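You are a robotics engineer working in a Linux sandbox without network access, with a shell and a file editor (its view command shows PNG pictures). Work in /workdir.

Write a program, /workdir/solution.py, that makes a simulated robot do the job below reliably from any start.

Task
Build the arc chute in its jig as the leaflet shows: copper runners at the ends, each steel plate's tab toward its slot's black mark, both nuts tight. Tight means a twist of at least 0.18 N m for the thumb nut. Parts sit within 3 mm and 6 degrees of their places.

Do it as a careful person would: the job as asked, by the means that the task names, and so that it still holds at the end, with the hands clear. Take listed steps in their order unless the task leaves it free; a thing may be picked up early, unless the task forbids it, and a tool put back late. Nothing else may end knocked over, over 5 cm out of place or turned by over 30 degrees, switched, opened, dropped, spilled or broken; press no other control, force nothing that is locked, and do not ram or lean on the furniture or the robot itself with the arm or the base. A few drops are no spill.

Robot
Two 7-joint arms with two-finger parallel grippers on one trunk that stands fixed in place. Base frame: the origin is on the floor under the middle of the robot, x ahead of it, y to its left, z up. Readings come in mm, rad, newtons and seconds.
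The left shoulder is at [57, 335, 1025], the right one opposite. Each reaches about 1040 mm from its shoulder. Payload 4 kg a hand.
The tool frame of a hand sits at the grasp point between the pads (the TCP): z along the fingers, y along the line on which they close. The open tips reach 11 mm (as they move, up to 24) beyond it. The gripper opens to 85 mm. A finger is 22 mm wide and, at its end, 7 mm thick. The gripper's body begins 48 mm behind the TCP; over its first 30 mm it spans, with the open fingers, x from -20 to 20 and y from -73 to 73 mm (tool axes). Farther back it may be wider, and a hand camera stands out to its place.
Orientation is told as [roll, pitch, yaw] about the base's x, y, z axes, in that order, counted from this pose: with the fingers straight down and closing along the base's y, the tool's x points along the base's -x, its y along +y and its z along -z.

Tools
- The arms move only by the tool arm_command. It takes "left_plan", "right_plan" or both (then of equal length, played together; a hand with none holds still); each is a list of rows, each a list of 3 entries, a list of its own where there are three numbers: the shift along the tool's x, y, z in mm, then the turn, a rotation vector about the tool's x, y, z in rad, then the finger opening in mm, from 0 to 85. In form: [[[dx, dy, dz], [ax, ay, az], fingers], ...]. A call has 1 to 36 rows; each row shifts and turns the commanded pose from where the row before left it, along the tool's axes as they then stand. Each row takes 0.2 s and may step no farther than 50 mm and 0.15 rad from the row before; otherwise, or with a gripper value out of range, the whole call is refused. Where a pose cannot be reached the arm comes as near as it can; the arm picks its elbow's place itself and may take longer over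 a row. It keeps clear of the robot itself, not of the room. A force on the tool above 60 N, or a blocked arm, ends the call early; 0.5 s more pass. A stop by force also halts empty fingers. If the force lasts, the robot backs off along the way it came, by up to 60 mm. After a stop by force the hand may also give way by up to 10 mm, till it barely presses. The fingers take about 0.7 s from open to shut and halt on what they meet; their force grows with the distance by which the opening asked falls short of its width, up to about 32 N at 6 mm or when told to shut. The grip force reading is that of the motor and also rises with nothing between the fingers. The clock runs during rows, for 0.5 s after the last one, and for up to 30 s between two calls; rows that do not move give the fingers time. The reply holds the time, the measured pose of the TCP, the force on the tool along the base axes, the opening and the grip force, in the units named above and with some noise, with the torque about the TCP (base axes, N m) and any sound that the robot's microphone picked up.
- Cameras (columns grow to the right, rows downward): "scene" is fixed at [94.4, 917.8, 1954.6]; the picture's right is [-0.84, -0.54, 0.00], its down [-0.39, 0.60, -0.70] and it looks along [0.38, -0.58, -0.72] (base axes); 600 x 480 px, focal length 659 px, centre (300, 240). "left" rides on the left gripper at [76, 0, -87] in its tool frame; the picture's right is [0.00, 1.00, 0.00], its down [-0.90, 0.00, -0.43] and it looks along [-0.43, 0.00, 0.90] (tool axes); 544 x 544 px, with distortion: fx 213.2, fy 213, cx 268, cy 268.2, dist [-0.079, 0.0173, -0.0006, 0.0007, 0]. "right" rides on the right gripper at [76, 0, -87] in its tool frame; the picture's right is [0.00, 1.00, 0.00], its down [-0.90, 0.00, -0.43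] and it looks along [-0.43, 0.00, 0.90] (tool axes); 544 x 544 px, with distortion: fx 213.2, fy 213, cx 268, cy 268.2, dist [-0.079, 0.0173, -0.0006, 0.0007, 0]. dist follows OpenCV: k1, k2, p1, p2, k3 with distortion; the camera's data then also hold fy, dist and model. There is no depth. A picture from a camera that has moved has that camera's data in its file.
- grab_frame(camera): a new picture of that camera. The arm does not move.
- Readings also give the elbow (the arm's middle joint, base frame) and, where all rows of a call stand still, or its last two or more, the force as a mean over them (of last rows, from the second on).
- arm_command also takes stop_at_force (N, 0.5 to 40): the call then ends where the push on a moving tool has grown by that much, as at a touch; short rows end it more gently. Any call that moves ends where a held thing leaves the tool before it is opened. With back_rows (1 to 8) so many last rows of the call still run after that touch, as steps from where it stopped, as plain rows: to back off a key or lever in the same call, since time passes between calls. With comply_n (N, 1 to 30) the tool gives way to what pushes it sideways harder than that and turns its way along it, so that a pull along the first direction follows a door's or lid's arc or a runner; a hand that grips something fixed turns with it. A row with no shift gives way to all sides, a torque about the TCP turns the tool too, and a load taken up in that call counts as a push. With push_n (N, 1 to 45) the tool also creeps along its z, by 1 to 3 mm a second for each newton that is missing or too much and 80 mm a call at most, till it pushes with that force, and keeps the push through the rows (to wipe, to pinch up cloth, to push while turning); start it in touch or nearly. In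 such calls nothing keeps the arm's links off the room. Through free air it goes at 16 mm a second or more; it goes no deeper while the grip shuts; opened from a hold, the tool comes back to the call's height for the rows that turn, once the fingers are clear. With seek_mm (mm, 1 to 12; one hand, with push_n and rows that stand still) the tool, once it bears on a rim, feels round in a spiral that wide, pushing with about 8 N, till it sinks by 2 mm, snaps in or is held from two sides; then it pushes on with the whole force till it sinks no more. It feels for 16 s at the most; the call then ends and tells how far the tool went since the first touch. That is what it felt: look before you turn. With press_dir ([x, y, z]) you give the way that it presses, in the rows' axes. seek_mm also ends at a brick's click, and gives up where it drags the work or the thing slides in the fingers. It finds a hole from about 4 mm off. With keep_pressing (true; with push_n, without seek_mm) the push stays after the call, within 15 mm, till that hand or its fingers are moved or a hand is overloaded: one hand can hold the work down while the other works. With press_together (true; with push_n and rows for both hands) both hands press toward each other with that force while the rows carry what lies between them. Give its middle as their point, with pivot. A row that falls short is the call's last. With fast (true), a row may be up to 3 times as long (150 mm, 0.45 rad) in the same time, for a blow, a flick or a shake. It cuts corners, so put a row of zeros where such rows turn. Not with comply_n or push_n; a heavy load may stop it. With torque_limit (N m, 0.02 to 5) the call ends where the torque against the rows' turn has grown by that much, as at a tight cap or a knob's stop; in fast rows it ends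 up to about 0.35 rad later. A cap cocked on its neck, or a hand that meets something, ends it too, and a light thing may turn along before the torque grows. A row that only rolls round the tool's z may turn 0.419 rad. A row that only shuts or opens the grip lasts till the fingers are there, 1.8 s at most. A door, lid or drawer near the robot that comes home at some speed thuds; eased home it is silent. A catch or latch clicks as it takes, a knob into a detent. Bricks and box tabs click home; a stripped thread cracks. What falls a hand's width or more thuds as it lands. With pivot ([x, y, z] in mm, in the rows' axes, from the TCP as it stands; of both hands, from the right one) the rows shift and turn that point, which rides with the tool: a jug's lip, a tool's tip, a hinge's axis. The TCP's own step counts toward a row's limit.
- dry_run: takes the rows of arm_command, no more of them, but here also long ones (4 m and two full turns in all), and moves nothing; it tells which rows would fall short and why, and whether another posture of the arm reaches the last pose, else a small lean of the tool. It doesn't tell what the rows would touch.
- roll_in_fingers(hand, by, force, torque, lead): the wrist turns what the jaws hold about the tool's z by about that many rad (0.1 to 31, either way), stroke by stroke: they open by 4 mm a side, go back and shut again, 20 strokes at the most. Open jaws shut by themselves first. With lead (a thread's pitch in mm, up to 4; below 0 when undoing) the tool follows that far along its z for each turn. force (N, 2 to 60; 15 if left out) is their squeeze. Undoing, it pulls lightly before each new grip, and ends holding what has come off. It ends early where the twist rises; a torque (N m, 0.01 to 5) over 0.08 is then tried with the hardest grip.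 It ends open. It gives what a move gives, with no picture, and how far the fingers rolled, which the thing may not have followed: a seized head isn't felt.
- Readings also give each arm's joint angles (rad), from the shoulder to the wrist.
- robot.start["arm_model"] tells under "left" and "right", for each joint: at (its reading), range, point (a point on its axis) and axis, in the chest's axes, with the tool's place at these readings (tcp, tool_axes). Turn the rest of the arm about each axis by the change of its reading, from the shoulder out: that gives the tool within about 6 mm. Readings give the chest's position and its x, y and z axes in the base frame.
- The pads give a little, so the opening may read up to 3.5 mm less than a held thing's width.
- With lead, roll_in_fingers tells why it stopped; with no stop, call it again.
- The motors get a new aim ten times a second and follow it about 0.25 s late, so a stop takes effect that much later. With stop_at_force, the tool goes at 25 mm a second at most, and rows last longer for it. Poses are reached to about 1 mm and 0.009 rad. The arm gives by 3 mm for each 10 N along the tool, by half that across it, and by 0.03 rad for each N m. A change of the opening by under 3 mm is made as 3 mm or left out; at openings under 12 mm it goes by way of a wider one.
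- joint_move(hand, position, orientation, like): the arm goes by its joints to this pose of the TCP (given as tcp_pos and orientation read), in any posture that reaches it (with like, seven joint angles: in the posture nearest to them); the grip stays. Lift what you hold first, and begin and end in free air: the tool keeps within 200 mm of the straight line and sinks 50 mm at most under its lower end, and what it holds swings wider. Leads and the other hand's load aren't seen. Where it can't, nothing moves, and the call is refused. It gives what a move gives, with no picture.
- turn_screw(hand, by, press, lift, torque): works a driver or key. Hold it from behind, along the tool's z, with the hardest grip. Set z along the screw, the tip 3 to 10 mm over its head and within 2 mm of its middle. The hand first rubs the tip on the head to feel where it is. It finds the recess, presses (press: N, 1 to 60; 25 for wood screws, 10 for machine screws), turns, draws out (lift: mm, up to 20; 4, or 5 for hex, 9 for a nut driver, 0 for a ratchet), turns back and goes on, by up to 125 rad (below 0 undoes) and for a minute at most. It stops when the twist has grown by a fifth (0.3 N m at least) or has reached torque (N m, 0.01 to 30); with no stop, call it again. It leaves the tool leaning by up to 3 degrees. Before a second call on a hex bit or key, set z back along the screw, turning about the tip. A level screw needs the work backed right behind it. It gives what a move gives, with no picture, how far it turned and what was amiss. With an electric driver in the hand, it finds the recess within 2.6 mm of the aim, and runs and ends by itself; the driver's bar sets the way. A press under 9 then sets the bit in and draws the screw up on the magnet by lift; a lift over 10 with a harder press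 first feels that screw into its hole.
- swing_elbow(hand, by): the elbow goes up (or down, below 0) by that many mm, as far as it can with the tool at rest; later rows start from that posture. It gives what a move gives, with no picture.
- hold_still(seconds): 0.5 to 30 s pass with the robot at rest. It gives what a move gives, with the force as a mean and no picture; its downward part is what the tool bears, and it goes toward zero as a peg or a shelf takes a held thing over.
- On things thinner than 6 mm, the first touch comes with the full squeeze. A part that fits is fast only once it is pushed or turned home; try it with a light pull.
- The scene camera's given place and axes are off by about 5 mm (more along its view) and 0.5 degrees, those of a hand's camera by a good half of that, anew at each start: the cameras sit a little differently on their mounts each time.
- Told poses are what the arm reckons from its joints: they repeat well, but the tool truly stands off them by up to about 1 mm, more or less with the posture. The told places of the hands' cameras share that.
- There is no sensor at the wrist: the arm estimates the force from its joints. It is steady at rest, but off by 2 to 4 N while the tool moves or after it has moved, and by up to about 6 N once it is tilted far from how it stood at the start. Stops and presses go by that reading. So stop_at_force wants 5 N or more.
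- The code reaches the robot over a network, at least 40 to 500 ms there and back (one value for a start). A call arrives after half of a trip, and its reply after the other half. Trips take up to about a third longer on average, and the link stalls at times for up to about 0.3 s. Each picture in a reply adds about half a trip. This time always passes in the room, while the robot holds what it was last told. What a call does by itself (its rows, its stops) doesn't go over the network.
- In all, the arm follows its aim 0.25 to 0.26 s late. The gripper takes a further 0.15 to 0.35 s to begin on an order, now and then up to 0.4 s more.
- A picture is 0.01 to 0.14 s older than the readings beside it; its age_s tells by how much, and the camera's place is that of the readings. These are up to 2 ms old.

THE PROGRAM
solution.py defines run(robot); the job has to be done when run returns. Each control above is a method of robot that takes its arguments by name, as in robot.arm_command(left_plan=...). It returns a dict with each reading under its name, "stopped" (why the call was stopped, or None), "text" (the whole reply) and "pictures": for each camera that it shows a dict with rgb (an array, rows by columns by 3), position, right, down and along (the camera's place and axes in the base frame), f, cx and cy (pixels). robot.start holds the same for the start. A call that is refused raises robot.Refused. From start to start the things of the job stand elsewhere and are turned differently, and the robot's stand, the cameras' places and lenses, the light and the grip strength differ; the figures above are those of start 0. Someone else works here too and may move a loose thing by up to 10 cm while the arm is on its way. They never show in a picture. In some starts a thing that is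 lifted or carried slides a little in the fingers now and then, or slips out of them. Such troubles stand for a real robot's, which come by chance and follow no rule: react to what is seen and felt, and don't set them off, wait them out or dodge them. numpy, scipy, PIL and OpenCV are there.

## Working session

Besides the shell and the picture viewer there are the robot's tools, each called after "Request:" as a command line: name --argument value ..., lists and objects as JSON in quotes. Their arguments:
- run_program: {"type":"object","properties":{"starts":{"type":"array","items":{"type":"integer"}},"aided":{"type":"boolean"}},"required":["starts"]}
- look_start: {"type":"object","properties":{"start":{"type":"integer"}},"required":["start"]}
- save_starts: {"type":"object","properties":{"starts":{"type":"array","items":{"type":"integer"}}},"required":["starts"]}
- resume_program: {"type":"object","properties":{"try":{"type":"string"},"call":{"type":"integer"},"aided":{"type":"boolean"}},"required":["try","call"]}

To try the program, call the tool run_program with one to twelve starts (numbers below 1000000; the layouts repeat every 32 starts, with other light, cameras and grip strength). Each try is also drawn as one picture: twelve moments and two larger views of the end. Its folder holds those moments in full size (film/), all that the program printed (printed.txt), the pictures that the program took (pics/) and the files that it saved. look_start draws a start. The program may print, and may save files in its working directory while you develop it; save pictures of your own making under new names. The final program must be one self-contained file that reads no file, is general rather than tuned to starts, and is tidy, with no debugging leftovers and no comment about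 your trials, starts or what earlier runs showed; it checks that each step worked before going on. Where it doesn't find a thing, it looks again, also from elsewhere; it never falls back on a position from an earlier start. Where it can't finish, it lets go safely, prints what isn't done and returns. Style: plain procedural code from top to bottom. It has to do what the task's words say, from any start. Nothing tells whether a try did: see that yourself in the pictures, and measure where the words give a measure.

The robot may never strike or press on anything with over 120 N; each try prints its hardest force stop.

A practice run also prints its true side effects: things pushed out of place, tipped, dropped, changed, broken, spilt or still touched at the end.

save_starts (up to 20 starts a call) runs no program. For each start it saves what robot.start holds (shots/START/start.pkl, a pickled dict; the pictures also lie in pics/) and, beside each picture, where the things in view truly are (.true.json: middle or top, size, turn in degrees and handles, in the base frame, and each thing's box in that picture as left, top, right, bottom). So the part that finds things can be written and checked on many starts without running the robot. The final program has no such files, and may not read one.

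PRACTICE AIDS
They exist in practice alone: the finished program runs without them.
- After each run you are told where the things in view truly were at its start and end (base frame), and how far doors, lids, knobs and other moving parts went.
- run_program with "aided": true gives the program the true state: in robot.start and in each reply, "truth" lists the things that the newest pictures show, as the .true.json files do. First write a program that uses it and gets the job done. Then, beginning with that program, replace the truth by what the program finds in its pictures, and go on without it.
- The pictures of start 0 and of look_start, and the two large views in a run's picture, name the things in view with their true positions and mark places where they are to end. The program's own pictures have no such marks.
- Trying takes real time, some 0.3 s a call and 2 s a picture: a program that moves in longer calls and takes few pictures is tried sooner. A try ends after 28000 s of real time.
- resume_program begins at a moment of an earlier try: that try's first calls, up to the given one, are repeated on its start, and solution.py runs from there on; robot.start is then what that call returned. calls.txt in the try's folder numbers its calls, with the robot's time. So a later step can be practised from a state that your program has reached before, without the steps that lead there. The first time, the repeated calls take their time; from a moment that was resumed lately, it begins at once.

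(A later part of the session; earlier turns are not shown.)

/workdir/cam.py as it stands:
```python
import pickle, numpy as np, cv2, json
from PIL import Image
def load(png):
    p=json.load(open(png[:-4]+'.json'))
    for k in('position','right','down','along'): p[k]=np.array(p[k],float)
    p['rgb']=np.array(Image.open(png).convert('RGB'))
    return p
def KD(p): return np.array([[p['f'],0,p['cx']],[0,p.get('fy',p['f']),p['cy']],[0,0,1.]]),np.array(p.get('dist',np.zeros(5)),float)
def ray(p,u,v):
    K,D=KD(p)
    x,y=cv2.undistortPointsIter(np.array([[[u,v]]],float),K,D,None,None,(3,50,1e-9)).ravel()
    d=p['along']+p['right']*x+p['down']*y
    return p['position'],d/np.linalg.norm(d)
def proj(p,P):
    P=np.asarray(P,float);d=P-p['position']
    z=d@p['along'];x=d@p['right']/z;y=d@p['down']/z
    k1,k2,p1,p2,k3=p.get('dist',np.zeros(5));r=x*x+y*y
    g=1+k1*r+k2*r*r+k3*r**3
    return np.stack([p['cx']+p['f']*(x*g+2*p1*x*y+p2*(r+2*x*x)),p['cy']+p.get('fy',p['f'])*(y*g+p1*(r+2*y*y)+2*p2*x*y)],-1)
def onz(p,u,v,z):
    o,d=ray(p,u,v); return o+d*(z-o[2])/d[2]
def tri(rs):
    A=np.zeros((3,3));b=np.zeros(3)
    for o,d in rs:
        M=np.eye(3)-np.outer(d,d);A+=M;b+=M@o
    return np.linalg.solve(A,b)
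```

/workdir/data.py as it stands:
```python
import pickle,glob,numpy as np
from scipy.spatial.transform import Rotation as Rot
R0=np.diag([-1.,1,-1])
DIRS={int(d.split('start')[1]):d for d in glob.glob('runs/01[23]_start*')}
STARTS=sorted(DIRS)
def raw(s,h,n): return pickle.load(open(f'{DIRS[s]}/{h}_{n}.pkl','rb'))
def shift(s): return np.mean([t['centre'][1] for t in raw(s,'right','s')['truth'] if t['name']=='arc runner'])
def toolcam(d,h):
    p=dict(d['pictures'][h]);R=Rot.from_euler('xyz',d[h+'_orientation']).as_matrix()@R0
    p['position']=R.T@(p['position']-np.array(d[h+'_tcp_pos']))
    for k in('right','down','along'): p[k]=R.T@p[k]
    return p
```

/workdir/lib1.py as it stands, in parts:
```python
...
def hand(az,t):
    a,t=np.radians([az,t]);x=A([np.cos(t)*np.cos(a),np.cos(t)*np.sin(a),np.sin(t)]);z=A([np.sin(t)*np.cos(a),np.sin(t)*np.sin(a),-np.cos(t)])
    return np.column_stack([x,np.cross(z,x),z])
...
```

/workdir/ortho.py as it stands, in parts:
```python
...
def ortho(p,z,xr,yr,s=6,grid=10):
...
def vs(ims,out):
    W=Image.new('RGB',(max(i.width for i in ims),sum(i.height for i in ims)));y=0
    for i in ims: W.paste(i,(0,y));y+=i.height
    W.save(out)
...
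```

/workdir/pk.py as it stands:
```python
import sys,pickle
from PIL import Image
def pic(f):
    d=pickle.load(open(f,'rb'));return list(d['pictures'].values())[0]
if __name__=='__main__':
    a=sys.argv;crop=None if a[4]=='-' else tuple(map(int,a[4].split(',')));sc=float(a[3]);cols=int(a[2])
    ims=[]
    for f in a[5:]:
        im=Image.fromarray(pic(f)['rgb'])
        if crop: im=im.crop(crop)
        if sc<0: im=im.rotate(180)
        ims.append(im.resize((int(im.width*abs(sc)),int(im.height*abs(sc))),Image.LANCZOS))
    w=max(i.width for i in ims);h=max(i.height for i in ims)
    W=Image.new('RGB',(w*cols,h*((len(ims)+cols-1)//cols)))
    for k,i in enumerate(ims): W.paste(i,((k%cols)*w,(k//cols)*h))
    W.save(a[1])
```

```bash
cd /workdir; python3 - <<'EOF'
from data import *
from cam import proj
import json,cv2
np.set_printoptions(precision=2,suppress=True,linewidth=200)
# truth of loose parts from saved shots
T={}
for s in range(32):
    L={}
    for f in glob.glob(f'shots/{s}/pics/*.true.json'):
        for t in json.load(open(f))['things']:
            if t['name'] in('splitter plate','arc runner'): continue
            L[(t['name'],tuple(t['centre']))]=t['yaw']
    if s in DIRS:
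        for h in('left','right'):
            for n in('s','r','j0','j1','w'):
                for t in raw(s,h,n)['truth']:
                    if t['name'] not in('splitter plate','arc runner'): L[(t['name'],tuple(t['centre']))]=t['yaw']
    T[s]=[(k[0],np.array(k[1]),v) for k,v in L.items()]
pickle.dump(T,open('truth.pkl','wb'))
def col(p,P):
    u=proj(p,np.array(P,float)).reshape(-1,2).round().astype(int).clip(0,543);return np.median(p['rgb'][u[:,1],u[:,0]],0)
for s in STARTS[::2]:
  sh=shift(s)
  for h,sg in(('left',1),('right',-1)):
    p=raw(s,h,'s')['pictures'][h]
    tab=col(p,[[x,y*sg,740] for x in range(510,900,20) for y in range(150,520,20)])
    out=[tab]
    def end(t,z): a=np.radians(t[2]);d=np.array([np.cos(a),np.sin(a),0]);n=np.array([-d[1],d[0],0]);return [[*(t[1]+d*e*85+n*k)[:2],z] for e in(-1,1) for k in(-14,14)]
    for nm,z in(('chute hood',779),('flame filter',748),('vent grille',752)):
        t=[t for t in T[s] if t[0]==nm]
        out.append(col(p,end(t[0],z))/tab if t and t[0][1][1]*sg>-150 else None)
    out.append(col(p,[[725+k,sh+sg*86,793] for k in(-18,-14,14,18)])/tab)
    out.append(col(p,[[725+k,sh+sg*122,748] for k in(-8,0,8)])/tab)
    out.append(col(p,[[750+k,sh+sg*(280+e*88),745] for k in(-16,16) for e in(-1,1)])/tab)
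    out.append(col(p,[[940,sh+k,860] for k in range(-60,60,7)])/tab)
    out.append(col(p,[[470,sg*k,740] for k in range(300,500,7)])/tab)
    print(s,h[0],*[o if o is not None else '-'*16 for o in out])
print({s:sorted(t[0][:7] for t in T[s]) for s in (0,5,26)})
EOF
```

```text
0 l [ 95. 139. 140.] [2.34 0.55 0.51] ---------------- ---------------- [2.47 1.62 1.39] [1.24 0.53 0.38] [0.62 0.73 1.16] [2.17 1.41 1.29] [1.29 0.85 0.79]
0 r [109. 165. 163.] ---------------- [2.34 1.3  0.6 ] ---------------- [2.33 1.54 1.4 ] [0.79 0.34 0.24] [0.62 0.73 1.19] [2.17 1.36 1.25] [1.32 0.84 0.8 ]
2 l [ 94. 152. 155.] [2.48 0.58 0.54] [2.45 1.33 0.6 ] ---------------- [2.65 1.62 1.35] [1.51 0.57 0.38] [0.65 0.68 1.08] [2.24 1.39 1.28] [1.36 0.85 0.79]
2 r [ 84. 138. 139.] ---------------- [2.8  1.49 0.68] ---------------- [2.7  1.62 1.36] [1.52 0.59 0.4 ] [0.64 0.73 1.19] [2.13 1.3  1.21] [1.36 0.85 0.81]
4 l [ 92. 138. 140.] [2.3  0.56 0.51] ---------------- ---------------- [2.41 1.54 1.37] [1.48 0.57 0.37] [0.68 0.76 1.23] [2.13 1.36 1.22] [1.3  0.85 0.79]
4 r [113. 184. 189.] ---------------- [2.25 1.3  0.62] ---------------- [2.26 1.39 1.34] [1.33 0.57 0.41] [0.62 0.75 1.22] [1.95 1.2  1.11] [1.37 0.87 0.83]
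6 l [ 91. 135. 129.] [2.35 0.49 0.45] ---------------- ---------------- [2.48 1.55 1.32] [1.47 0.54 0.33] [0.58 0.71 1.19] [2.15 1.33 1.21] [1.4  0.87 0.81]
6 r [ 89. 146. 148.] ---------------- [2.62 1.41 0.68] ---------------- [2.65 1.63 1.44] [1.09 0.56 0.48] [0.61 0.76 1.27] [2.3  1.4  1.29] [1.27 0.79 0.74]
8 l [109. 159. 154.] [2.19 0.58 0.54] ---------------- ---------------- [2.25 1.49 1.34] [1.39 0.55 0.36] [0.75 0.8  1.1 ] [2.12 1.38 1.29] [1.3  0.86 0.8 ]
8 r [103.  160.5 163. ] ---------------- [2.34 1.4  0.8 ] ---------------- [2.34 1.5  1.39] [1.58 0.62 0.41] [0.61 0.72 1.16] [2.18 1.36 1.27] [1.29 0.82 0.78]
10 l [ 93. 139. 148.] [2.39 0.55 0.5 ] ---------------- ---------------- [2.56 1.68 1.43] [1.47 0.63 0.44] [0.64 0.78 1.22] [2.29 1.5  1.36] [1.31 0.87 0.82]
10 r [102. 167. 180.] ---------------- [2.5  1.45 0.79] ---------------- [2.5  1.52 1.38] [1.31 0.54 0.39] [0.64 0.75 1.27] [2.21 1.37 1.28] [1.35 0.85 0.81]
12 l [129. 192. 188.] [1.96 0.55 0.51] ---------------- ---------------- [1.98 1.33 1.31] [1.38 0.55 0.35] [0.67 0.77 1.09] [1.55 0.99 0.86] [1.22 0.8  0.75]
12 r [120.5 181.  173. ] ---------------- [2.12 1.36 0.81] ---------------- [2.12 1.41 1.41] [1.5  0.6  0.42] [0.63 0.76 1.16] [1.93 1.22 1.13] [1.24 0.81 0.77]
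17 l [ 92. 143. 145.] [2.3  0.47 0.42] ---------------- ---------------- [2.48 1.57 1.38] [1.51 0.57 0.34] [0.59 0.7  1.18] [2.17 1.35 1.26] [1.41 0.87 0.81]
17 r [ 84. 137. 131.] ---------------- [2.6  1.45 0.76] ---------------- [2.62 1.62 1.46] [1.56 0.62 0.45] [0.66 0.71 1.21] [2.25 1.37 1.29] [1.3  0.82 0.81]
19 l [104.5 157.  159. ] [2.27 0.55 0.5 ] ---------------- ---------------- [2.44 1.62 1.43] [1.55 0.61 0.41] [0.67 0.78 1.25] [1.66 0.93 0.71] [1.33 0.85 0.79]
19 r [ 98. 154. 153.] ---------------- [2.51 1.39 0.69] ---------------- [2.56 1.61 1.45] [1.56 0.66 0.48] [0.6  0.73 1.26] [1.58 0.88 0.73] [1.33 0.83 0.79]
24 l [119. 171. 163.] [2.05 0.52 0.49] ---------------- ---------------- [2.08 1.41 1.3 ] [1.45 0.59 0.38] [0.71 0.79 1.09] [2.02 1.34 1.26] [1.29 0.83 0.79]
24 r [119. 172. 164.] [2.14 0.64 0.6 ] [2.14 1.41 0.91] ---------------- [2.14 1.48 1.43] [0.97 0.59 0.51] [0.68 0.78 1.11] [2.07 1.34 1.26] [1.31 0.85 0.81]
27 l [ 86. 140. 142.] [2.35 0.49 0.44] ---------------- ---------------- [2.61 1.6  1.33] [1.4  0.54 0.35] [0.66 0.72 1.08] [2.16 1.35 1.23] [1.29 0.81 0.77]
27 r [ 85. 133. 126.] [2.61 0.6  0.56] [2.75 1.46 0.71] ---------------- [2.8  1.67 1.41] [1.59 0.58 0.37] [0.61 0.72 1.25] [2.35 1.43 1.31] [1.35 0.83 0.8 ]
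29 l [115. 172. 173.] [2.1  0.6  0.57] ---------------- ---------------- [2.1  1.39 1.34] [1.5  0.63 0.43] [0.63 0.75 1.21] [1.94 1.27 1.18] [1.28 0.83 0.77]
29 r [125.  196.  196.5] ---------------- [2.04 1.29 0.82] ---------------- [2.04 1.3  1.3 ] [1.51 0.61 0.41] [0.64 0.76 1.23] [2.04 1.3  1.26] [1.33 0.86 0.81]
{0: ['chute h', 'flame f'], 5: ['chute h', 'flame f'], 26: ['chute h', 'flame f']}
```

```bash
cd /workdir; mkdir -p src; cat > src/a_base.py <<'EOF'
"""Builds the arc chute in its jig: runners, plates, hood, filter, grille and thumb nuts.

Lengths are in mm and angles in degrees unless a name says otherwise. A pose is a 4 x 4 matrix.
"""
import itertools

import cv2
import numpy as np
from numpy.linalg import inv, norm
from scipy.ndimage import distance_transform_edt, map_coordinates
from scipy.optimize import least_squares
from scipy.spatial.transform import Rotation

SIDE = {"left": 1, "right": -1}
OTHER = {"left": "right", "right": "left"}

BENCH = 740.0
# Heights over the bench.
HOUSING_TOP, SLOT_FLOOR, STUD_TIP, RACK_FLOOR = 53.0, 12.0, 127.0, 5.0
# Places along the housing and along a rack, from their middles.
STUD = 83.0
SLOTS = np.arange(-65.0, 66, 10)
RACK_SLOTS = np.arange(-66.0, 67, 22)
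# Length, width and height.
SIZE = {"hood": (192, 56, 39), "filter": (192, 52, 8), "grille": (192, 56, 12), "nut": (27, 27, 16),
        "jig": (260, 84, 53), "rack": (186, 62, 83), "leaflet": (420, 193, 265)}

reading = {}  # the robot's latest readings
aim = {}      # hand: its commanded pose
opening = {}  # hand: its commanded opening
mount = {}    # hand: its camera's pose in the tool frame
gains = {}    # hand: its camera's white balance


class Unfinished(Exception):
    """A step of the job could not be done."""


# ---------------------------------------------------------------- poses

def pose(x=0.0, y=0.0, z=0.0, yaw=0.0, pitch=0.0, roll=0.0):
    result = np.eye(4)
    result[:3, :3] = Rotation.from_euler("ZYX", [yaw, pitch, roll], degrees=True).as_matrix()
    result[:3, 3] = x, y, z
    return result


def placed(frame, points):
    return np.asarray(points, float) @ frame[:3, :3].T + frame[:3, 3]


def heading(frame):
    return np.degrees(np.arctan2(frame[1, 0], frame[0, 0]))


def wrapped(angle, period=360):
    return (angle + period / 2) % period - period / 2


def leaning(x, y, z, azimuth, lean):
    """A tool pose with the camera toward azimuth and the fingers leaning that way."""
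    return pose(x, y, z, azimuth, -lean, 180)


def between(start, end, share):
    turn = Rotation.from_matrix(start[:3, :3].T @ end[:3, :3]).as_rotvec()
    result = start + share * (end - start)
    result[:3, :3] = start[:3, :3] @ Rotation.from_rotvec(share * turn).as_matrix()
    return result


def tool(hand):
    roll, pitch, yaw = np.degrees(reading[hand + "_orientation"])
    return pose(*reading[hand + "_tcp_pos"], yaw, pitch, roll) @ pose(pitch=180)


def tip_reach(width):
    """How far the finger tips stand beyond the TCP at this opening."""
    return 24 - 13 * (57.15 - np.sqrt(57.15 ** 2 - (width / 2 - 4.9) ** 2)) / 14.1


EOF
cat > src/b_see.py <<'EOF'
# ---------------------------------------------------------------- pictures

def as_view(hand, picture):
    """A white-balanced picture together with the pose and the opening of its hand."""
    rgb = picture["rgb"].astype(np.float32)
    if hand not in mount:
        told = np.eye(4)
        told[:3] = np.column_stack([picture[key] for key in ("right", "down", "along", "position")])
        mount[hand] = inv(tool(hand)) @ told
        red, green, blue = np.moveaxis(rgb, 2, 0)
        bench = (red < 0.78 * green) & (abs(blue - green) < 0.2 * green) & (green > 50)
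        gains[hand] = np.float32([95, 150, 150]) / np.median(rgb[bench], axis=0)
    return dict(picture, rgb=rgb * gains[hand], hand=hand, tool=tool(hand), width=reading[hand + "_width"])


def look(robot, hand):
    return as_view(hand, robot.grab_frame(camera=hand)["pictures"][hand])


def eye(view):
    return view["tool"] @ mount[view["hand"]]


def pixels(view, points):
    """Where points that are given in the camera's frame lie in the picture."""
    depth = np.maximum(points[..., 2], 1.0)
    x, y = np.clip(points[..., 0] / depth, -3, 3), np.clip(points[..., 1] / depth, -3, 3)
    k1, k2, p1, p2, k3 = view["dist"]
    r = x * x + y * y
    bulge = 1 + r * (k1 + r * (k2 + r * k3))
    return np.stack([view["cx"] + view["f"] * (x * bulge + 2 * p1 * x * y + p2 * (r + 2 * x * x)),
                     view["cy"] + view["fy"] * (y * bulge + 2 * p2 * x * y + p1 * (r + 2 * y * y))], axis=-1)


def sampled(image, at):
    flat = at.reshape(-1, 2)[:, ::-1].T
    layers = [map_coordinates(image[..., k], flat, order=1, mode="nearest") for k in range(image.shape[2])]
    return np.stack(layers, axis=-1).reshape(*at.shape[:-1], -1)


def colour_at(view, points):
    return sampled(view["rgb"], pixels(view, placed(inv(eye(view)), points)))


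def in_sight(view, points):
    """Which points (camera frame) lie in the picture and are not hidden by the hand's own gripper."""
    at = pixels(view, points)
    framed = np.all((at > 3) & (at < np.array(view["rgb"].shape[1::-1]) - 4), axis=-1)
    camera = mount[view["hand"]]
    ray = points @ camera[:3, :3].T
    share = (11 - camera[0, 3]) / np.minimum(ray[..., 0], -1e-6)
    aside = abs(camera[1, 3] + share * ray[..., 1])
    ahead = camera[2, 3] + share * ray[..., 2] - tip_reach(view["width"])
    half = view["width"] / 2
    finger = (aside > 0.72 * half - 1) & (ahead < np.where(aside < half + 15, 3, -36))
    return framed & ~((share < 1.001) & (finger | (ahead < -70)))


def kinds(rgb):
    """Sorts colours into those of the things on the bench."""
    green = rgb[..., 1] + 1
    warm, cool = rgb[..., 0] / green, rgb[..., 2] / green
    grey = (warm > 0.82) & (warm < 1.22) & (cool > 0.76) & (cool < 1.2)
    brass = (warm > 0.85) & (warm < 1.55) & (cool < 0.7)
    return {"bench": (warm > 0.4) & (warm < 0.78) & (cool > 0.84) & (cool < 1.16) & (green > 45),
            "hood": (warm > 1.85) & (cool > 0.72), "filter": brass, "nut": brass, "grille": grey & (green < 100),
            "rack": (cool > 1.3) & (warm < 0.85), "pale": grey & (green > 135),
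            "brown": (warm > 1.35) & (warm < 2.1) & (cool < 0.85)}


# ---------------------------------------------------------------- fitting outlines

def outline(lines, tint=None, step=3.0):
    """Points along the edges of a model, with their directions.

    With a tint, the side to the left of each line, as the camera sees it, has more of that colour.
    """
    points, directions = [], []
    for line in lines:
        for start, end in zip(np.asarray(line, float), np.asarray(line, float)[1:]):
            count = max(1, round(norm(end - start) / step))
            points += [start + (end - start) * (k + 0.5) / count for k in range(count)]
            directions += [(end - start) / norm(end - start)] * count
    return np.array(points), np.array(directions), tint


def ring(x, y, z, radius, sense=1):
    return [(x + radius * np.cos(a), y + radius * np.sin(a), z) for a in np.linspace(0, 2 * np.pi * sense, 17)]


def rectangle(half_x, half_y, z):
    return [(half_x * i, half_y * j, z) for i, j in ((1, -1), (1, 1), (-1, 1), (-1, -1), (1, -1))]


def edge_steps(view, frame, edges, offsets):
    """How sharply the colour steps across each edge point, at these offsets in pixels."""
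    points, directions, tint = edges
    at = pixels(view, placed(frame, points))
    along = pixels(view, placed(frame, points + directions)) - at
    across = along[:, ::-1] * [1, -1] / norm(along, axis=1, keepdims=True)
    probes = at[:, None] + offsets[:, None] * across[:, None]
    step = sampled(view["rgb"], probes + across[:, None]) - sampled(view["rgb"], probes - across[:, None])
    return at, across, norm(step, axis=2) if tint is None else step @ np.array(tint) / norm(tint)


def fit(sights, start, spread, reaches, masked=True):
    """Adjusts parameters until the model's edges lie on those of the pictures.

    sights(parameters) lists (view, the model's pose in that camera's frame, edges). The parameters
    stay near start, by spread. Returns them with the share of the edges that were found.
    """
    start = values = np.array(start, float)
    share = 0.0
    for reach in reaches:
        offsets = np.arange(-reach, reach + 0.1, 0.25)
        hits, wanted = [], 0
        for view, frame, edges in sights(values):
            at, across, steps = edge_steps(view, frame, edges, offsets)
            best = np.argmax(steps * (1 - 0.4 * (offsets / reach) ** 2), axis=1)
            near = np.clip(best[:, None] + np.arange(-5, 6), 0, len(offsets) - 1)
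            crest = np.take_along_axis(steps, near, axis=1)
            peak = crest.max(axis=1)
            crest = np.maximum(crest - 0.7 * peak[:, None], 0) + 1e-9
            found = at + across * ((crest * offsets[near]).sum(axis=1) / crest.sum(axis=1))[:, None]
            seen = in_sight(view, placed(frame, edges[0])) | (not masked)
            inside = (best > 0) & (best < len(offsets) - 1)
            hits.append((found, across, seen * inside * np.clip((peak - 6) / 25, 0, 1)))
            wanted += seen.sum()

        def misses(trial):
            return np.concatenate([((pixels(view, placed(frame, edges[0])) - found) * across).sum(axis=1)
                                   for (view, frame, edges), (found, across, _) in zip(sights(trial), hits)])

        trust = np.concatenate([hit[2] for hit in hits])
        for tolerance in (reach, reach / 3, 0.5):
            weight = trust / (1 + (misses(values) / tolerance) ** 2)
            values = least_squares(lambda trial: np.r_[misses(trial) * weight, (trial - start) / spread],
                                   values, method="lm", max_nfev=3 * len(values) + 3).x
        share = np.sum((trust > 0.2) & (abs(misses(values)) < 1)) / max(wanted, 1)
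    return values, share


EOF
cat > src/c_find.py <<'EOF'
# ---------------------------------------------------------------- finding things

LIGHT = (1, 1, 1)


def pad_edges(width):
    """The light strips on the finger pads' sides, in the tool frame."""
    lines = []
    for side in (1, -1):
        inner, outer, tip = side * (width / 2 + PAD[0]), side * (width / 2 + PAD[1]), tip_reach(width)
        lines += [[(11, inner, tip - 4), (11, inner, tip - 33)][::-side],
                  [(11, outer, tip - 33), (11, outer, tip - 12)][::-side],
                  [(11, inner + side, tip - PAD[2]), (11, outer - side, tip - PAD[2])][::-side]]
    return outline(lines, LIGHT, step=1.0)


PAD = [1.0, 6.4, 36.0]
EOF
cat > dev.py <<'EOF'
import glob,types,sys
import data
from data import *
def load():
    m=types.ModuleType('sol');exec(compile(''.join(open(f).read() for f in sorted(glob.glob('/workdir/src/[a-y]_*.py'))),'sol','exec'),m.__dict__);return m
S=load()
np.set_printoptions(precision=2,suppress=True,linewidth=200)
def view(d,h=None):
    h=h or list(d['pictures'])[0]
    S.reading.update({k:v for k,v in d.items() if k!='pictures'});return S.as_view(h,d['pictures'][h])
def views(s):
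    S.mount.clear();S.gains.clear()
    return {h:{n:view(raw(s,h,n),h) for n in('s','r','j0','j1','w')} for h in('left','right')}
def draw(v,frame,edges,sc=3,crop=None,col=(255,0,255),im=None):
    import cv2
    at=S.pixels(v,S.placed(frame,edges[0]))
    if im is None: im=cv2.resize(np.clip(v['rgb'],0,255).astype(np.uint8),None,fx=sc,fy=sc,interpolation=cv2.INTER_CUBIC)
    for a,ok in zip(at,S.in_sight(v,S.placed(frame,edges[0]))): cv2.circle(im,tuple(int(round((c+.5)*sc-.5)) for c in a),1,col if ok else (255,255,0),-1)
    if crop:
        c=at.mean(0);x,y=[int(np.clip(k-crop/2,0,544-crop)*sc) for k in c];im=im[y:y+crop*sc,x:x+crop*sc]
    return im
def sheet(ims,cols,out='v/a.png'):
    from PIL import Image
    h=max(i.shape[0] for i in ims);w=max(i.shape[1] for i in ims);W=np.zeros((h*-(-len(ims)//cols),w*cols,3),np.uint8)
    for k,i in enumerate(ims): W[k//cols*h:k//cols*h+i.shape[0],k%cols*w:k%cols*w+i.shape[1]]=i
    Image.fromarray(W).save(out)
EOF
python3 - <<'EOF'
from dev import *
from ortho import *
v=views(0);print(S.mount['left'],S.leaning(0,0,0,0,30))
ims=[ortho(raw(12,'left','j0')['pictures']['left'],793,(680,770),(-50-135,-50+135),s=5.5),ortho(raw(12,'left','r')['pictures']['left'],745,(705,800),(230-135,230+135),s=5.5)]
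vs(ims,'v/a.png')
EOF
```

```text
[[ -0.    -0.9   -0.43  75.48]
 [  1.    -0.     0.     0.31]
 [ -0.    -0.43   0.9  -87.15]
 [  0.     0.     0.     1.  ]] [[ 0.87 -0.    0.5   0.  ]
 [ 0.   -1.   -0.    0.  ]
 [ 0.5   0.   -0.87  0.  ]
 [ 0.    0.    0.    1.  ]]
```

View /workdir/v/a.png

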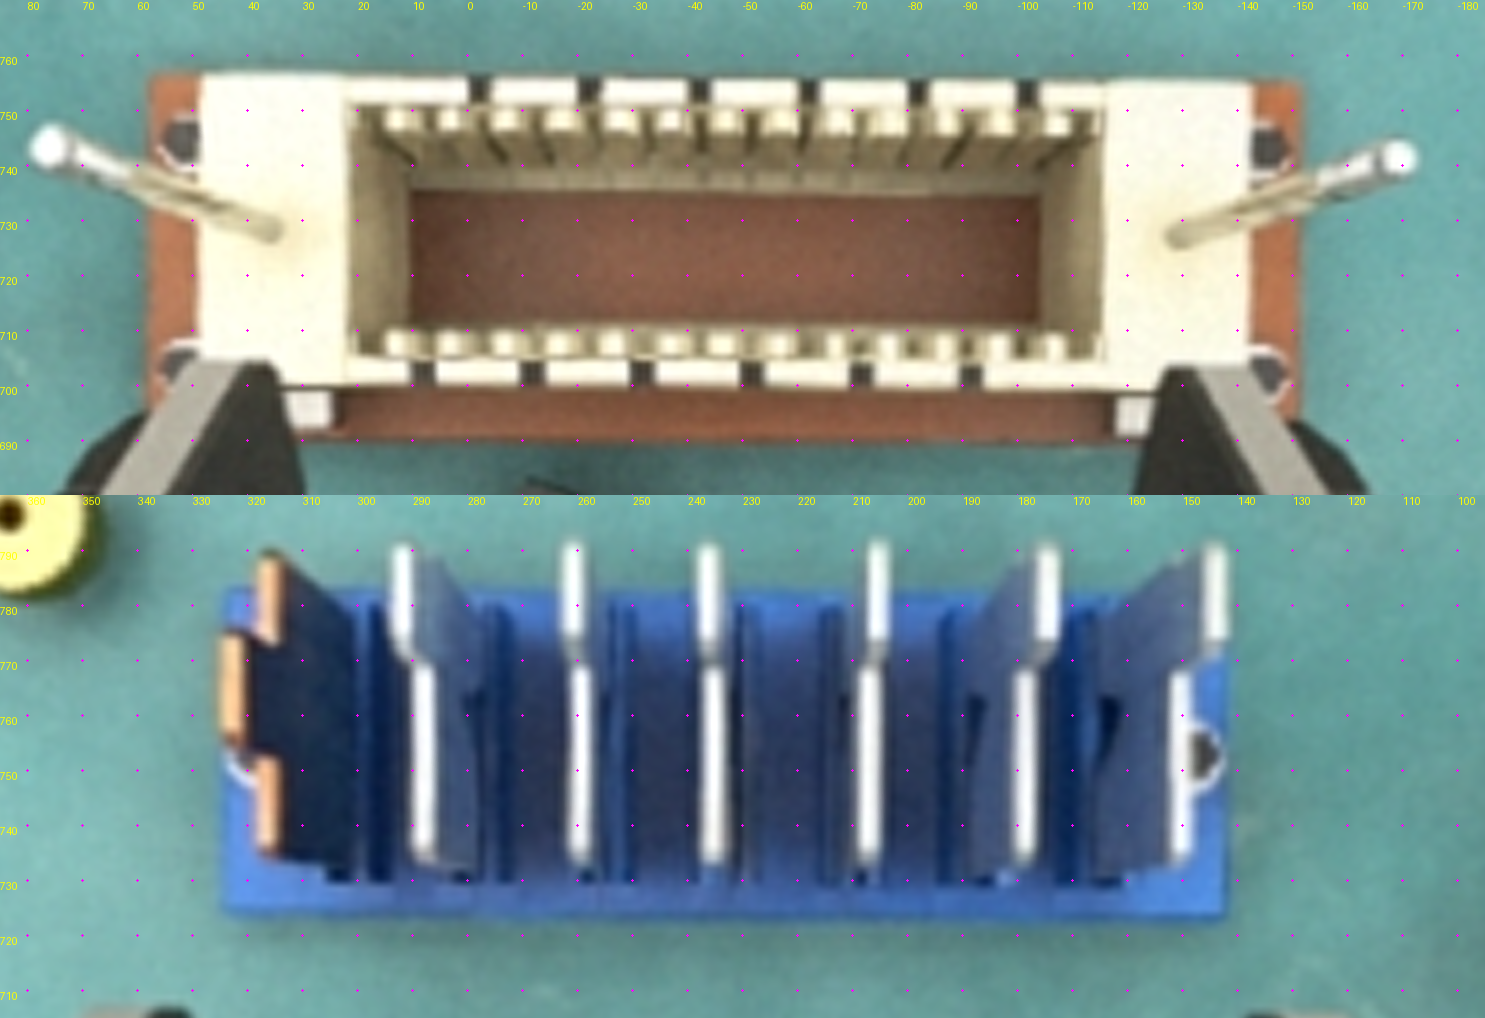

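```bash
cd /workdir; ls; ls src runs; cat src/a_base.py src/b_see.py src/c_find.py; cat dev.py data.py
```

```text
cam.py
data.py
dev.py
g.py
kin.py
lib0.py
lib1.py
ortho.py
pics
pk.py
runs
sheet.py
shots
solution.py
src
start0
truth.pkl
v
runs:
003_start0
004_start0
005_start0
006_start0
007_start0
008_start0
009_start0
010_start0
011_start0
012_start0
012_start1
012_start10
012_start11
012_start2
012_start3
012_start4
012_start5
012_start6
012_start7
012_start8
012_start9
013_start12
013_start16
013_start17
013_start18
013_start19
013_start20
013_start24
013_start26
013_start27
013_start28
013_start29
013_start30

src:
a_base.py
b_see.py
c_find.py
"""Builds the arc chute in its jig: runners, plates, hood, filter, grille and thumb nuts.

Lengths are in mm and angles in degrees unless a name says otherwise. A pose is a 4 x 4 matrix.
"""
import itertools

import cv2
import numpy as np
from numpy.linalg import inv, norm
from scipy.ndimage import distance_transform_edt, map_coordinates
from scipy.optimize import least_squares
from scipy.spatial.transform import Rotation

SIDE = {"left": 1, "right": -1}
OTHER = {"left": "right", "right": "left"}

BENCH = 740.0
# Heights over the bench.
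HOUSING_TOP, SLOT_FLOOR, STUD_TIP, RACK_FLOOR = 53.0, 12.0, 127.0, 5.0
# Places along the housing and along a rack, from their middles.
STUD = 83.0
SLOTS = np.arange(-65.0, 66, 10)
RACK_SLOTS = np.arange(-66.0, 67, 22)
# Length, width and height.
SIZE = {"hood": (192, 56, 39), "filter": (192, 52, 8), "grille": (192, 56, 12), "nut": (27, 27, 16),
        "jig": (260, 84, 53), "rack": (186, 62, 83), "leaflet": (420, 193, 265)}

reading = {}  # the robot's latest readings
aim = {}      # hand: its commanded pose
opening = {}  # hand: its commanded opening
mount = {}    # hand: its camera's pose in the tool frame
gains = {}    # hand: its camera's white balance


class Unfinished(Exception):
    """A step of the job could not be done."""


# ---------------------------------------------------------------- poses

def pose(x=0.0, y=0.0, z=0.0, yaw=0.0, pitch=0.0, roll=0.0):
    result = np.eye(4)
    result[:3, :3] = Rotation.from_euler("ZYX", [yaw, pitch, roll], degrees=True).as_matrix()
    result[:3, 3] = x, y, z
    return result


def placed(frame, points):
    return np.asarray(points, float) @ frame[:3, :3].T + frame[:3, 3]


def heading(frame):
    return np.degrees(np.arctan2(frame[1, 0], frame[0, 0]))


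def wrapped(angle, period=360):
    return (angle + period / 2) % period - period / 2


def leaning(x, y, z, azimuth, lean):
    """A tool pose with the camera toward azimuth and the fingers leaning that way."""
    return pose(x, y, z, azimuth, -lean, 180)


def between(start, end, share):
    turn = Rotation.from_matrix(start[:3, :3].T @ end[:3, :3]).as_rotvec()
    result = start + share * (end - start)
    result[:3, :3] = start[:3, :3] @ Rotation.from_rotvec(share * turn).as_matrix()
    return result


def tool(hand):
    roll, pitch, yaw = np.degrees(reading[hand + "_orientation"])
    return pose(*reading[hand + "_tcp_pos"], yaw, pitch, roll) @ pose(pitch=180)


def tip_reach(width):
    """How far the finger tips stand beyond the TCP at this opening."""
    return 24 - 13 * (57.15 - np.sqrt(57.15 ** 2 - (width / 2 - 4.9) ** 2)) / 14.1


# ---------------------------------------------------------------- pictures

def as_view(hand, picture):
    """A white-balanced picture together with the pose and the opening of its hand."""
    rgb = picture["rgb"].astype(np.float32)
    if hand not in mount:
        told = np.eye(4)
        told[:3] = np.column_stack([picture[key] for key in ("right", "down", "along", "position")])
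        mount[hand] = inv(tool(hand)) @ told
        red, green, blue = np.moveaxis(rgb, 2, 0)
        bench = (red < 0.78 * green) & (abs(blue - green) < 0.2 * green) & (green > 50)
        gains[hand] = np.float32([95, 150, 150]) / np.median(rgb[bench], axis=0)
    return dict(picture, rgb=rgb * gains[hand], hand=hand, tool=tool(hand), width=reading[hand + "_width"])


def look(robot, hand):
    return as_view(hand, robot.grab_frame(camera=hand)["pictures"][hand])


def eye(view):
    return view["tool"] @ mount[view["hand"]]


def pixels(view, points):
    """Where points that are given in the camera's frame lie in the picture."""
    depth = np.maximum(points[..., 2], 1.0)
    x, y = np.clip(points[..., 0] / depth, -3, 3), np.clip(points[..., 1] / depth, -3, 3)
    k1, k2, p1, p2, k3 = view["dist"]
    r = x * x + y * y
    bulge = 1 + r * (k1 + r * (k2 + r * k3))
    return np.stack([view["cx"] + view["f"] * (x * bulge + 2 * p1 * x * y + p2 * (r + 2 * x * x)),
                     view["cy"] + view["fy"] * (y * bulge + 2 * p2 * x * y + p1 * (r + 2 * y * y))], axis=-1)


def sampled(image, at):
    flat = at.reshape(-1, 2)[:, ::-1].T
    layers = [map_coordinates(image[..., k], flat, order=1, mode="nearest") for k in range(image.shape[2])]
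    return np.stack(layers, axis=-1).reshape(*at.shape[:-1], -1)


def colour_at(view, points):
    return sampled(view["rgb"], pixels(view, placed(inv(eye(view)), points)))


def in_sight(view, points):
    """Which points (camera frame) lie in the picture and are not hidden by the hand's own gripper."""
    at = pixels(view, points)
    framed = np.all((at > 3) & (at < np.array(view["rgb"].shape[1::-1]) - 4), axis=-1)
    camera = mount[view["hand"]]
    ray = points @ camera[:3, :3].T
    share = (11 - camera[0, 3]) / np.minimum(ray[..., 0], -1e-6)
    aside = abs(camera[1, 3] + share * ray[..., 1])
    ahead = camera[2, 3] + share * ray[..., 2] - tip_reach(view["width"])
    half = view["width"] / 2
    finger = (aside > 0.72 * half - 1) & (ahead < np.where(aside < half + 15, 3, -36))
    return framed & ~((share < 1.001) & (finger | (ahead < -70)))


def kinds(rgb):
    """Sorts colours into those of the things on the bench."""
    green = rgb[..., 1] + 1
    warm, cool = rgb[..., 0] / green, rgb[..., 2] / green
    grey = (warm > 0.82) & (warm < 1.22) & (cool > 0.76) & (cool < 1.2)
    brass = (warm > 0.85) & (warm < 1.55) & (cool < 0.7)
    return {"bench": (warm > 0.4) & (warm < 0.78) & (cool > 0.84) & (cool < 1.16) & (green > 45),
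            "hood": (warm > 1.85) & (cool > 0.72), "filter": brass, "nut": brass, "grille": grey & (green < 100),
            "rack": (cool > 1.3) & (warm < 0.85), "pale": grey & (green > 135),
            "brown": (warm > 1.35) & (warm < 2.1) & (cool < 0.85)}


# ---------------------------------------------------------------- fitting outlines

def outline(lines, tint=None, step=3.0):
    """Points along the edges of a model, with their directions.

    With a tint, the side to the left of each line, as the camera sees it, has more of that colour.
    """
    points, directions = [], []
    for line in lines:
        for start, end in zip(np.asarray(line, float), np.asarray(line, float)[1:]):
            count = max(1, round(norm(end - start) / step))
            points += [start + (end - start) * (k + 0.5) / count for k in range(count)]
            directions += [(end - start) / norm(end - start)] * count
    return np.array(points), np.array(directions), tint


def ring(x, y, z, radius, sense=1):
    return [(x + radius * np.cos(a), y + radius * np.sin(a), z) for a in np.linspace(0, 2 * np.pi * sense, 17)]


def rectangle(half_x, half_y, z):
    return [(half_x * i, half_y * j, z) for i, j in ((1, -1), (1, 1), (-1, 1), (-1, -1), (1, -1))]


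def edge_steps(view, frame, edges, offsets):
    """How sharply the colour steps across each edge point, at these offsets in pixels."""
    points, directions, tint = edges
    at = pixels(view, placed(frame, points))
    along = pixels(view, placed(frame, points + directions)) - at
    across = along[:, ::-1] * [1, -1] / norm(along, axis=1, keepdims=True)
    probes = at[:, None] + offsets[:, None] * across[:, None]
    step = sampled(view["rgb"], probes + across[:, None]) - sampled(view["rgb"], probes - across[:, None])
    return at, across, norm(step, axis=2) if tint is None else step @ np.array(tint) / norm(tint)


def fit(sights, start, spread, reaches, masked=True):
    """Adjusts parameters until the model's edges lie on those of the pictures.

    sights(parameters) lists (view, the model's pose in that camera's frame, edges). The parameters
    stay near start, by spread. Returns them with the share of the edges that were found.
    """
    start = values = np.array(start, float)
    share = 0.0
    for reach in reaches:
        offsets = np.arange(-reach, reach + 0.1, 0.25)
        hits, wanted = [], 0
        for view, frame, edges in sights(values):
            at, across, steps = edge_steps(view, frame, edges, offsets)
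            best = np.argmax(steps * (1 - 0.4 * (offsets / reach) ** 2), axis=1)
            near = np.clip(best[:, None] + np.arange(-5, 6), 0, len(offsets) - 1)
            crest = np.take_along_axis(steps, near, axis=1)
            peak = crest.max(axis=1)
            crest = np.maximum(crest - 0.7 * peak[:, None], 0) + 1e-9
            found = at + across * ((crest * offsets[near]).sum(axis=1) / crest.sum(axis=1))[:, None]
            seen = in_sight(view, placed(frame, edges[0])) | (not masked)
            inside = (best > 0) & (best < len(offsets) - 1)
            hits.append((found, across, seen * inside * np.clip((peak - 6) / 25, 0, 1)))
            wanted += seen.sum()

        def misses(trial):
            return np.concatenate([((pixels(view, placed(frame, edges[0])) - found) * across).sum(axis=1)
                                   for (view, frame, edges), (found, across, _) in zip(sights(trial), hits)])

        trust = np.concatenate([hit[2] for hit in hits])
        for tolerance in (reach, reach / 3, 0.5):
            weight = trust / (1 + (misses(values) / tolerance) ** 2)
            values = least_squares(lambda trial: np.r_[misses(trial) * weight, (trial - start) / spread],
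                                   values, method="lm", max_nfev=3 * len(values) + 3).x
        share = np.sum((trust > 0.2) & (abs(misses(values)) < 1)) / max(wanted, 1)
    return values, share


# ---------------------------------------------------------------- finding things

LIGHT = (1, 1, 1)


def pad_edges(width):
    """The light strips on the finger pads' sides, in the tool frame."""
    lines = []
    for side in (1, -1):
        inner, outer, tip = side * (width / 2 + PAD[0]), side * (width / 2 + PAD[1]), tip_reach(width)
        lines += [[(11, inner, tip - 4), (11, inner, tip - 33)][::-side],
                  [(11, outer, tip - 33), (11, outer, tip - 12)][::-side],
                  [(11, inner + side, tip - PAD[2]), (11, outer - side, tip - PAD[2])][::-side]]
    return outline(lines, LIGHT, step=1.0)


PAD = [1.0, 6.4, 36.0]
import glob,types,sys
import data
from data import *
def load():
    m=types.ModuleType('sol');exec(compile(''.join(open(f).read() for f in sorted(glob.glob('/workdir/src/[a-y]_*.py'))),'sol','exec'),m.__dict__);return m
S=load()
np.set_printoptions(precision=2,suppress=True,linewidth=200)
def view(d,h=None):
    h=h or list(d['pictures'])[0]
    S.reading.update({k:v for k,v in d.items() if k!='pictures'});return S.as_view(h,d['pictures'][h])
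def views(s):
    S.mount.clear();S.gains.clear()
    return {h:{n:view(raw(s,h,n),h) for n in('s','r','j0','j1','w')} for h in('left','right')}
def draw(v,frame,edges,sc=3,crop=None,col=(255,0,255),im=None):
    import cv2
    at=S.pixels(v,S.placed(frame,edges[0]))
    if im is None: im=cv2.resize(np.clip(v['rgb'],0,255).astype(np.uint8),None,fx=sc,fy=sc,interpolation=cv2.INTER_CUBIC)
    for a,ok in zip(at,S.in_sight(v,S.placed(frame,edges[0]))): cv2.circle(im,tuple(int(round((c+.5)*sc-.5)) for c in a),1,col if ok else (255,255,0),-1)
    if crop:
        c=at.mean(0);x,y=[int(np.clip(k-crop/2,0,544-crop)*sc) for k in c];im=im[y:y+crop*sc,x:x+crop*sc]
    return im
def sheet(ims,cols,out='v/a.png'):
    from PIL import Image
    h=max(i.shape[0] for i in ims);w=max(i.shape[1] for i in ims);W=np.zeros((h*-(-len(ims)//cols),w*cols,3),np.uint8)
    for k,i in enumerate(ims): W[k//cols*h:k//cols*h+i.shape[0],k%cols*w:k%cols*w+i.shape[1]]=i
    Image.fromarray(W).save(out)
import pickle,glob,numpy as np
from scipy.spatial.transform import Rotation as Rot
R0=np.diag([-1.,1,-1])
DIRS={int(d.split('start')[1]):d for d in glob.glob('runs/01[23]_start*')}
STARTS=sorted(DIRS)
def raw(s,h,n): return pickle.load(open(f'{DIRS[s]}/{h}_{n}.pkl','rb'))
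def shift(s): return np.mean([t['centre'][1] for t in raw(s,'right','s')['truth'] if t['name']=='arc runner'])
def toolcam(d,h):
    p=dict(d['pictures'][h]);R=Rot.from_euler('xyz',d[h+'_orientation']).as_matrix()@R0
    p['position']=R.T@(p['position']-np.array(d[h+'_tcp_pos']))
    for k in('right','down','along'): p[k]=R.T@p[k]
    return p
```

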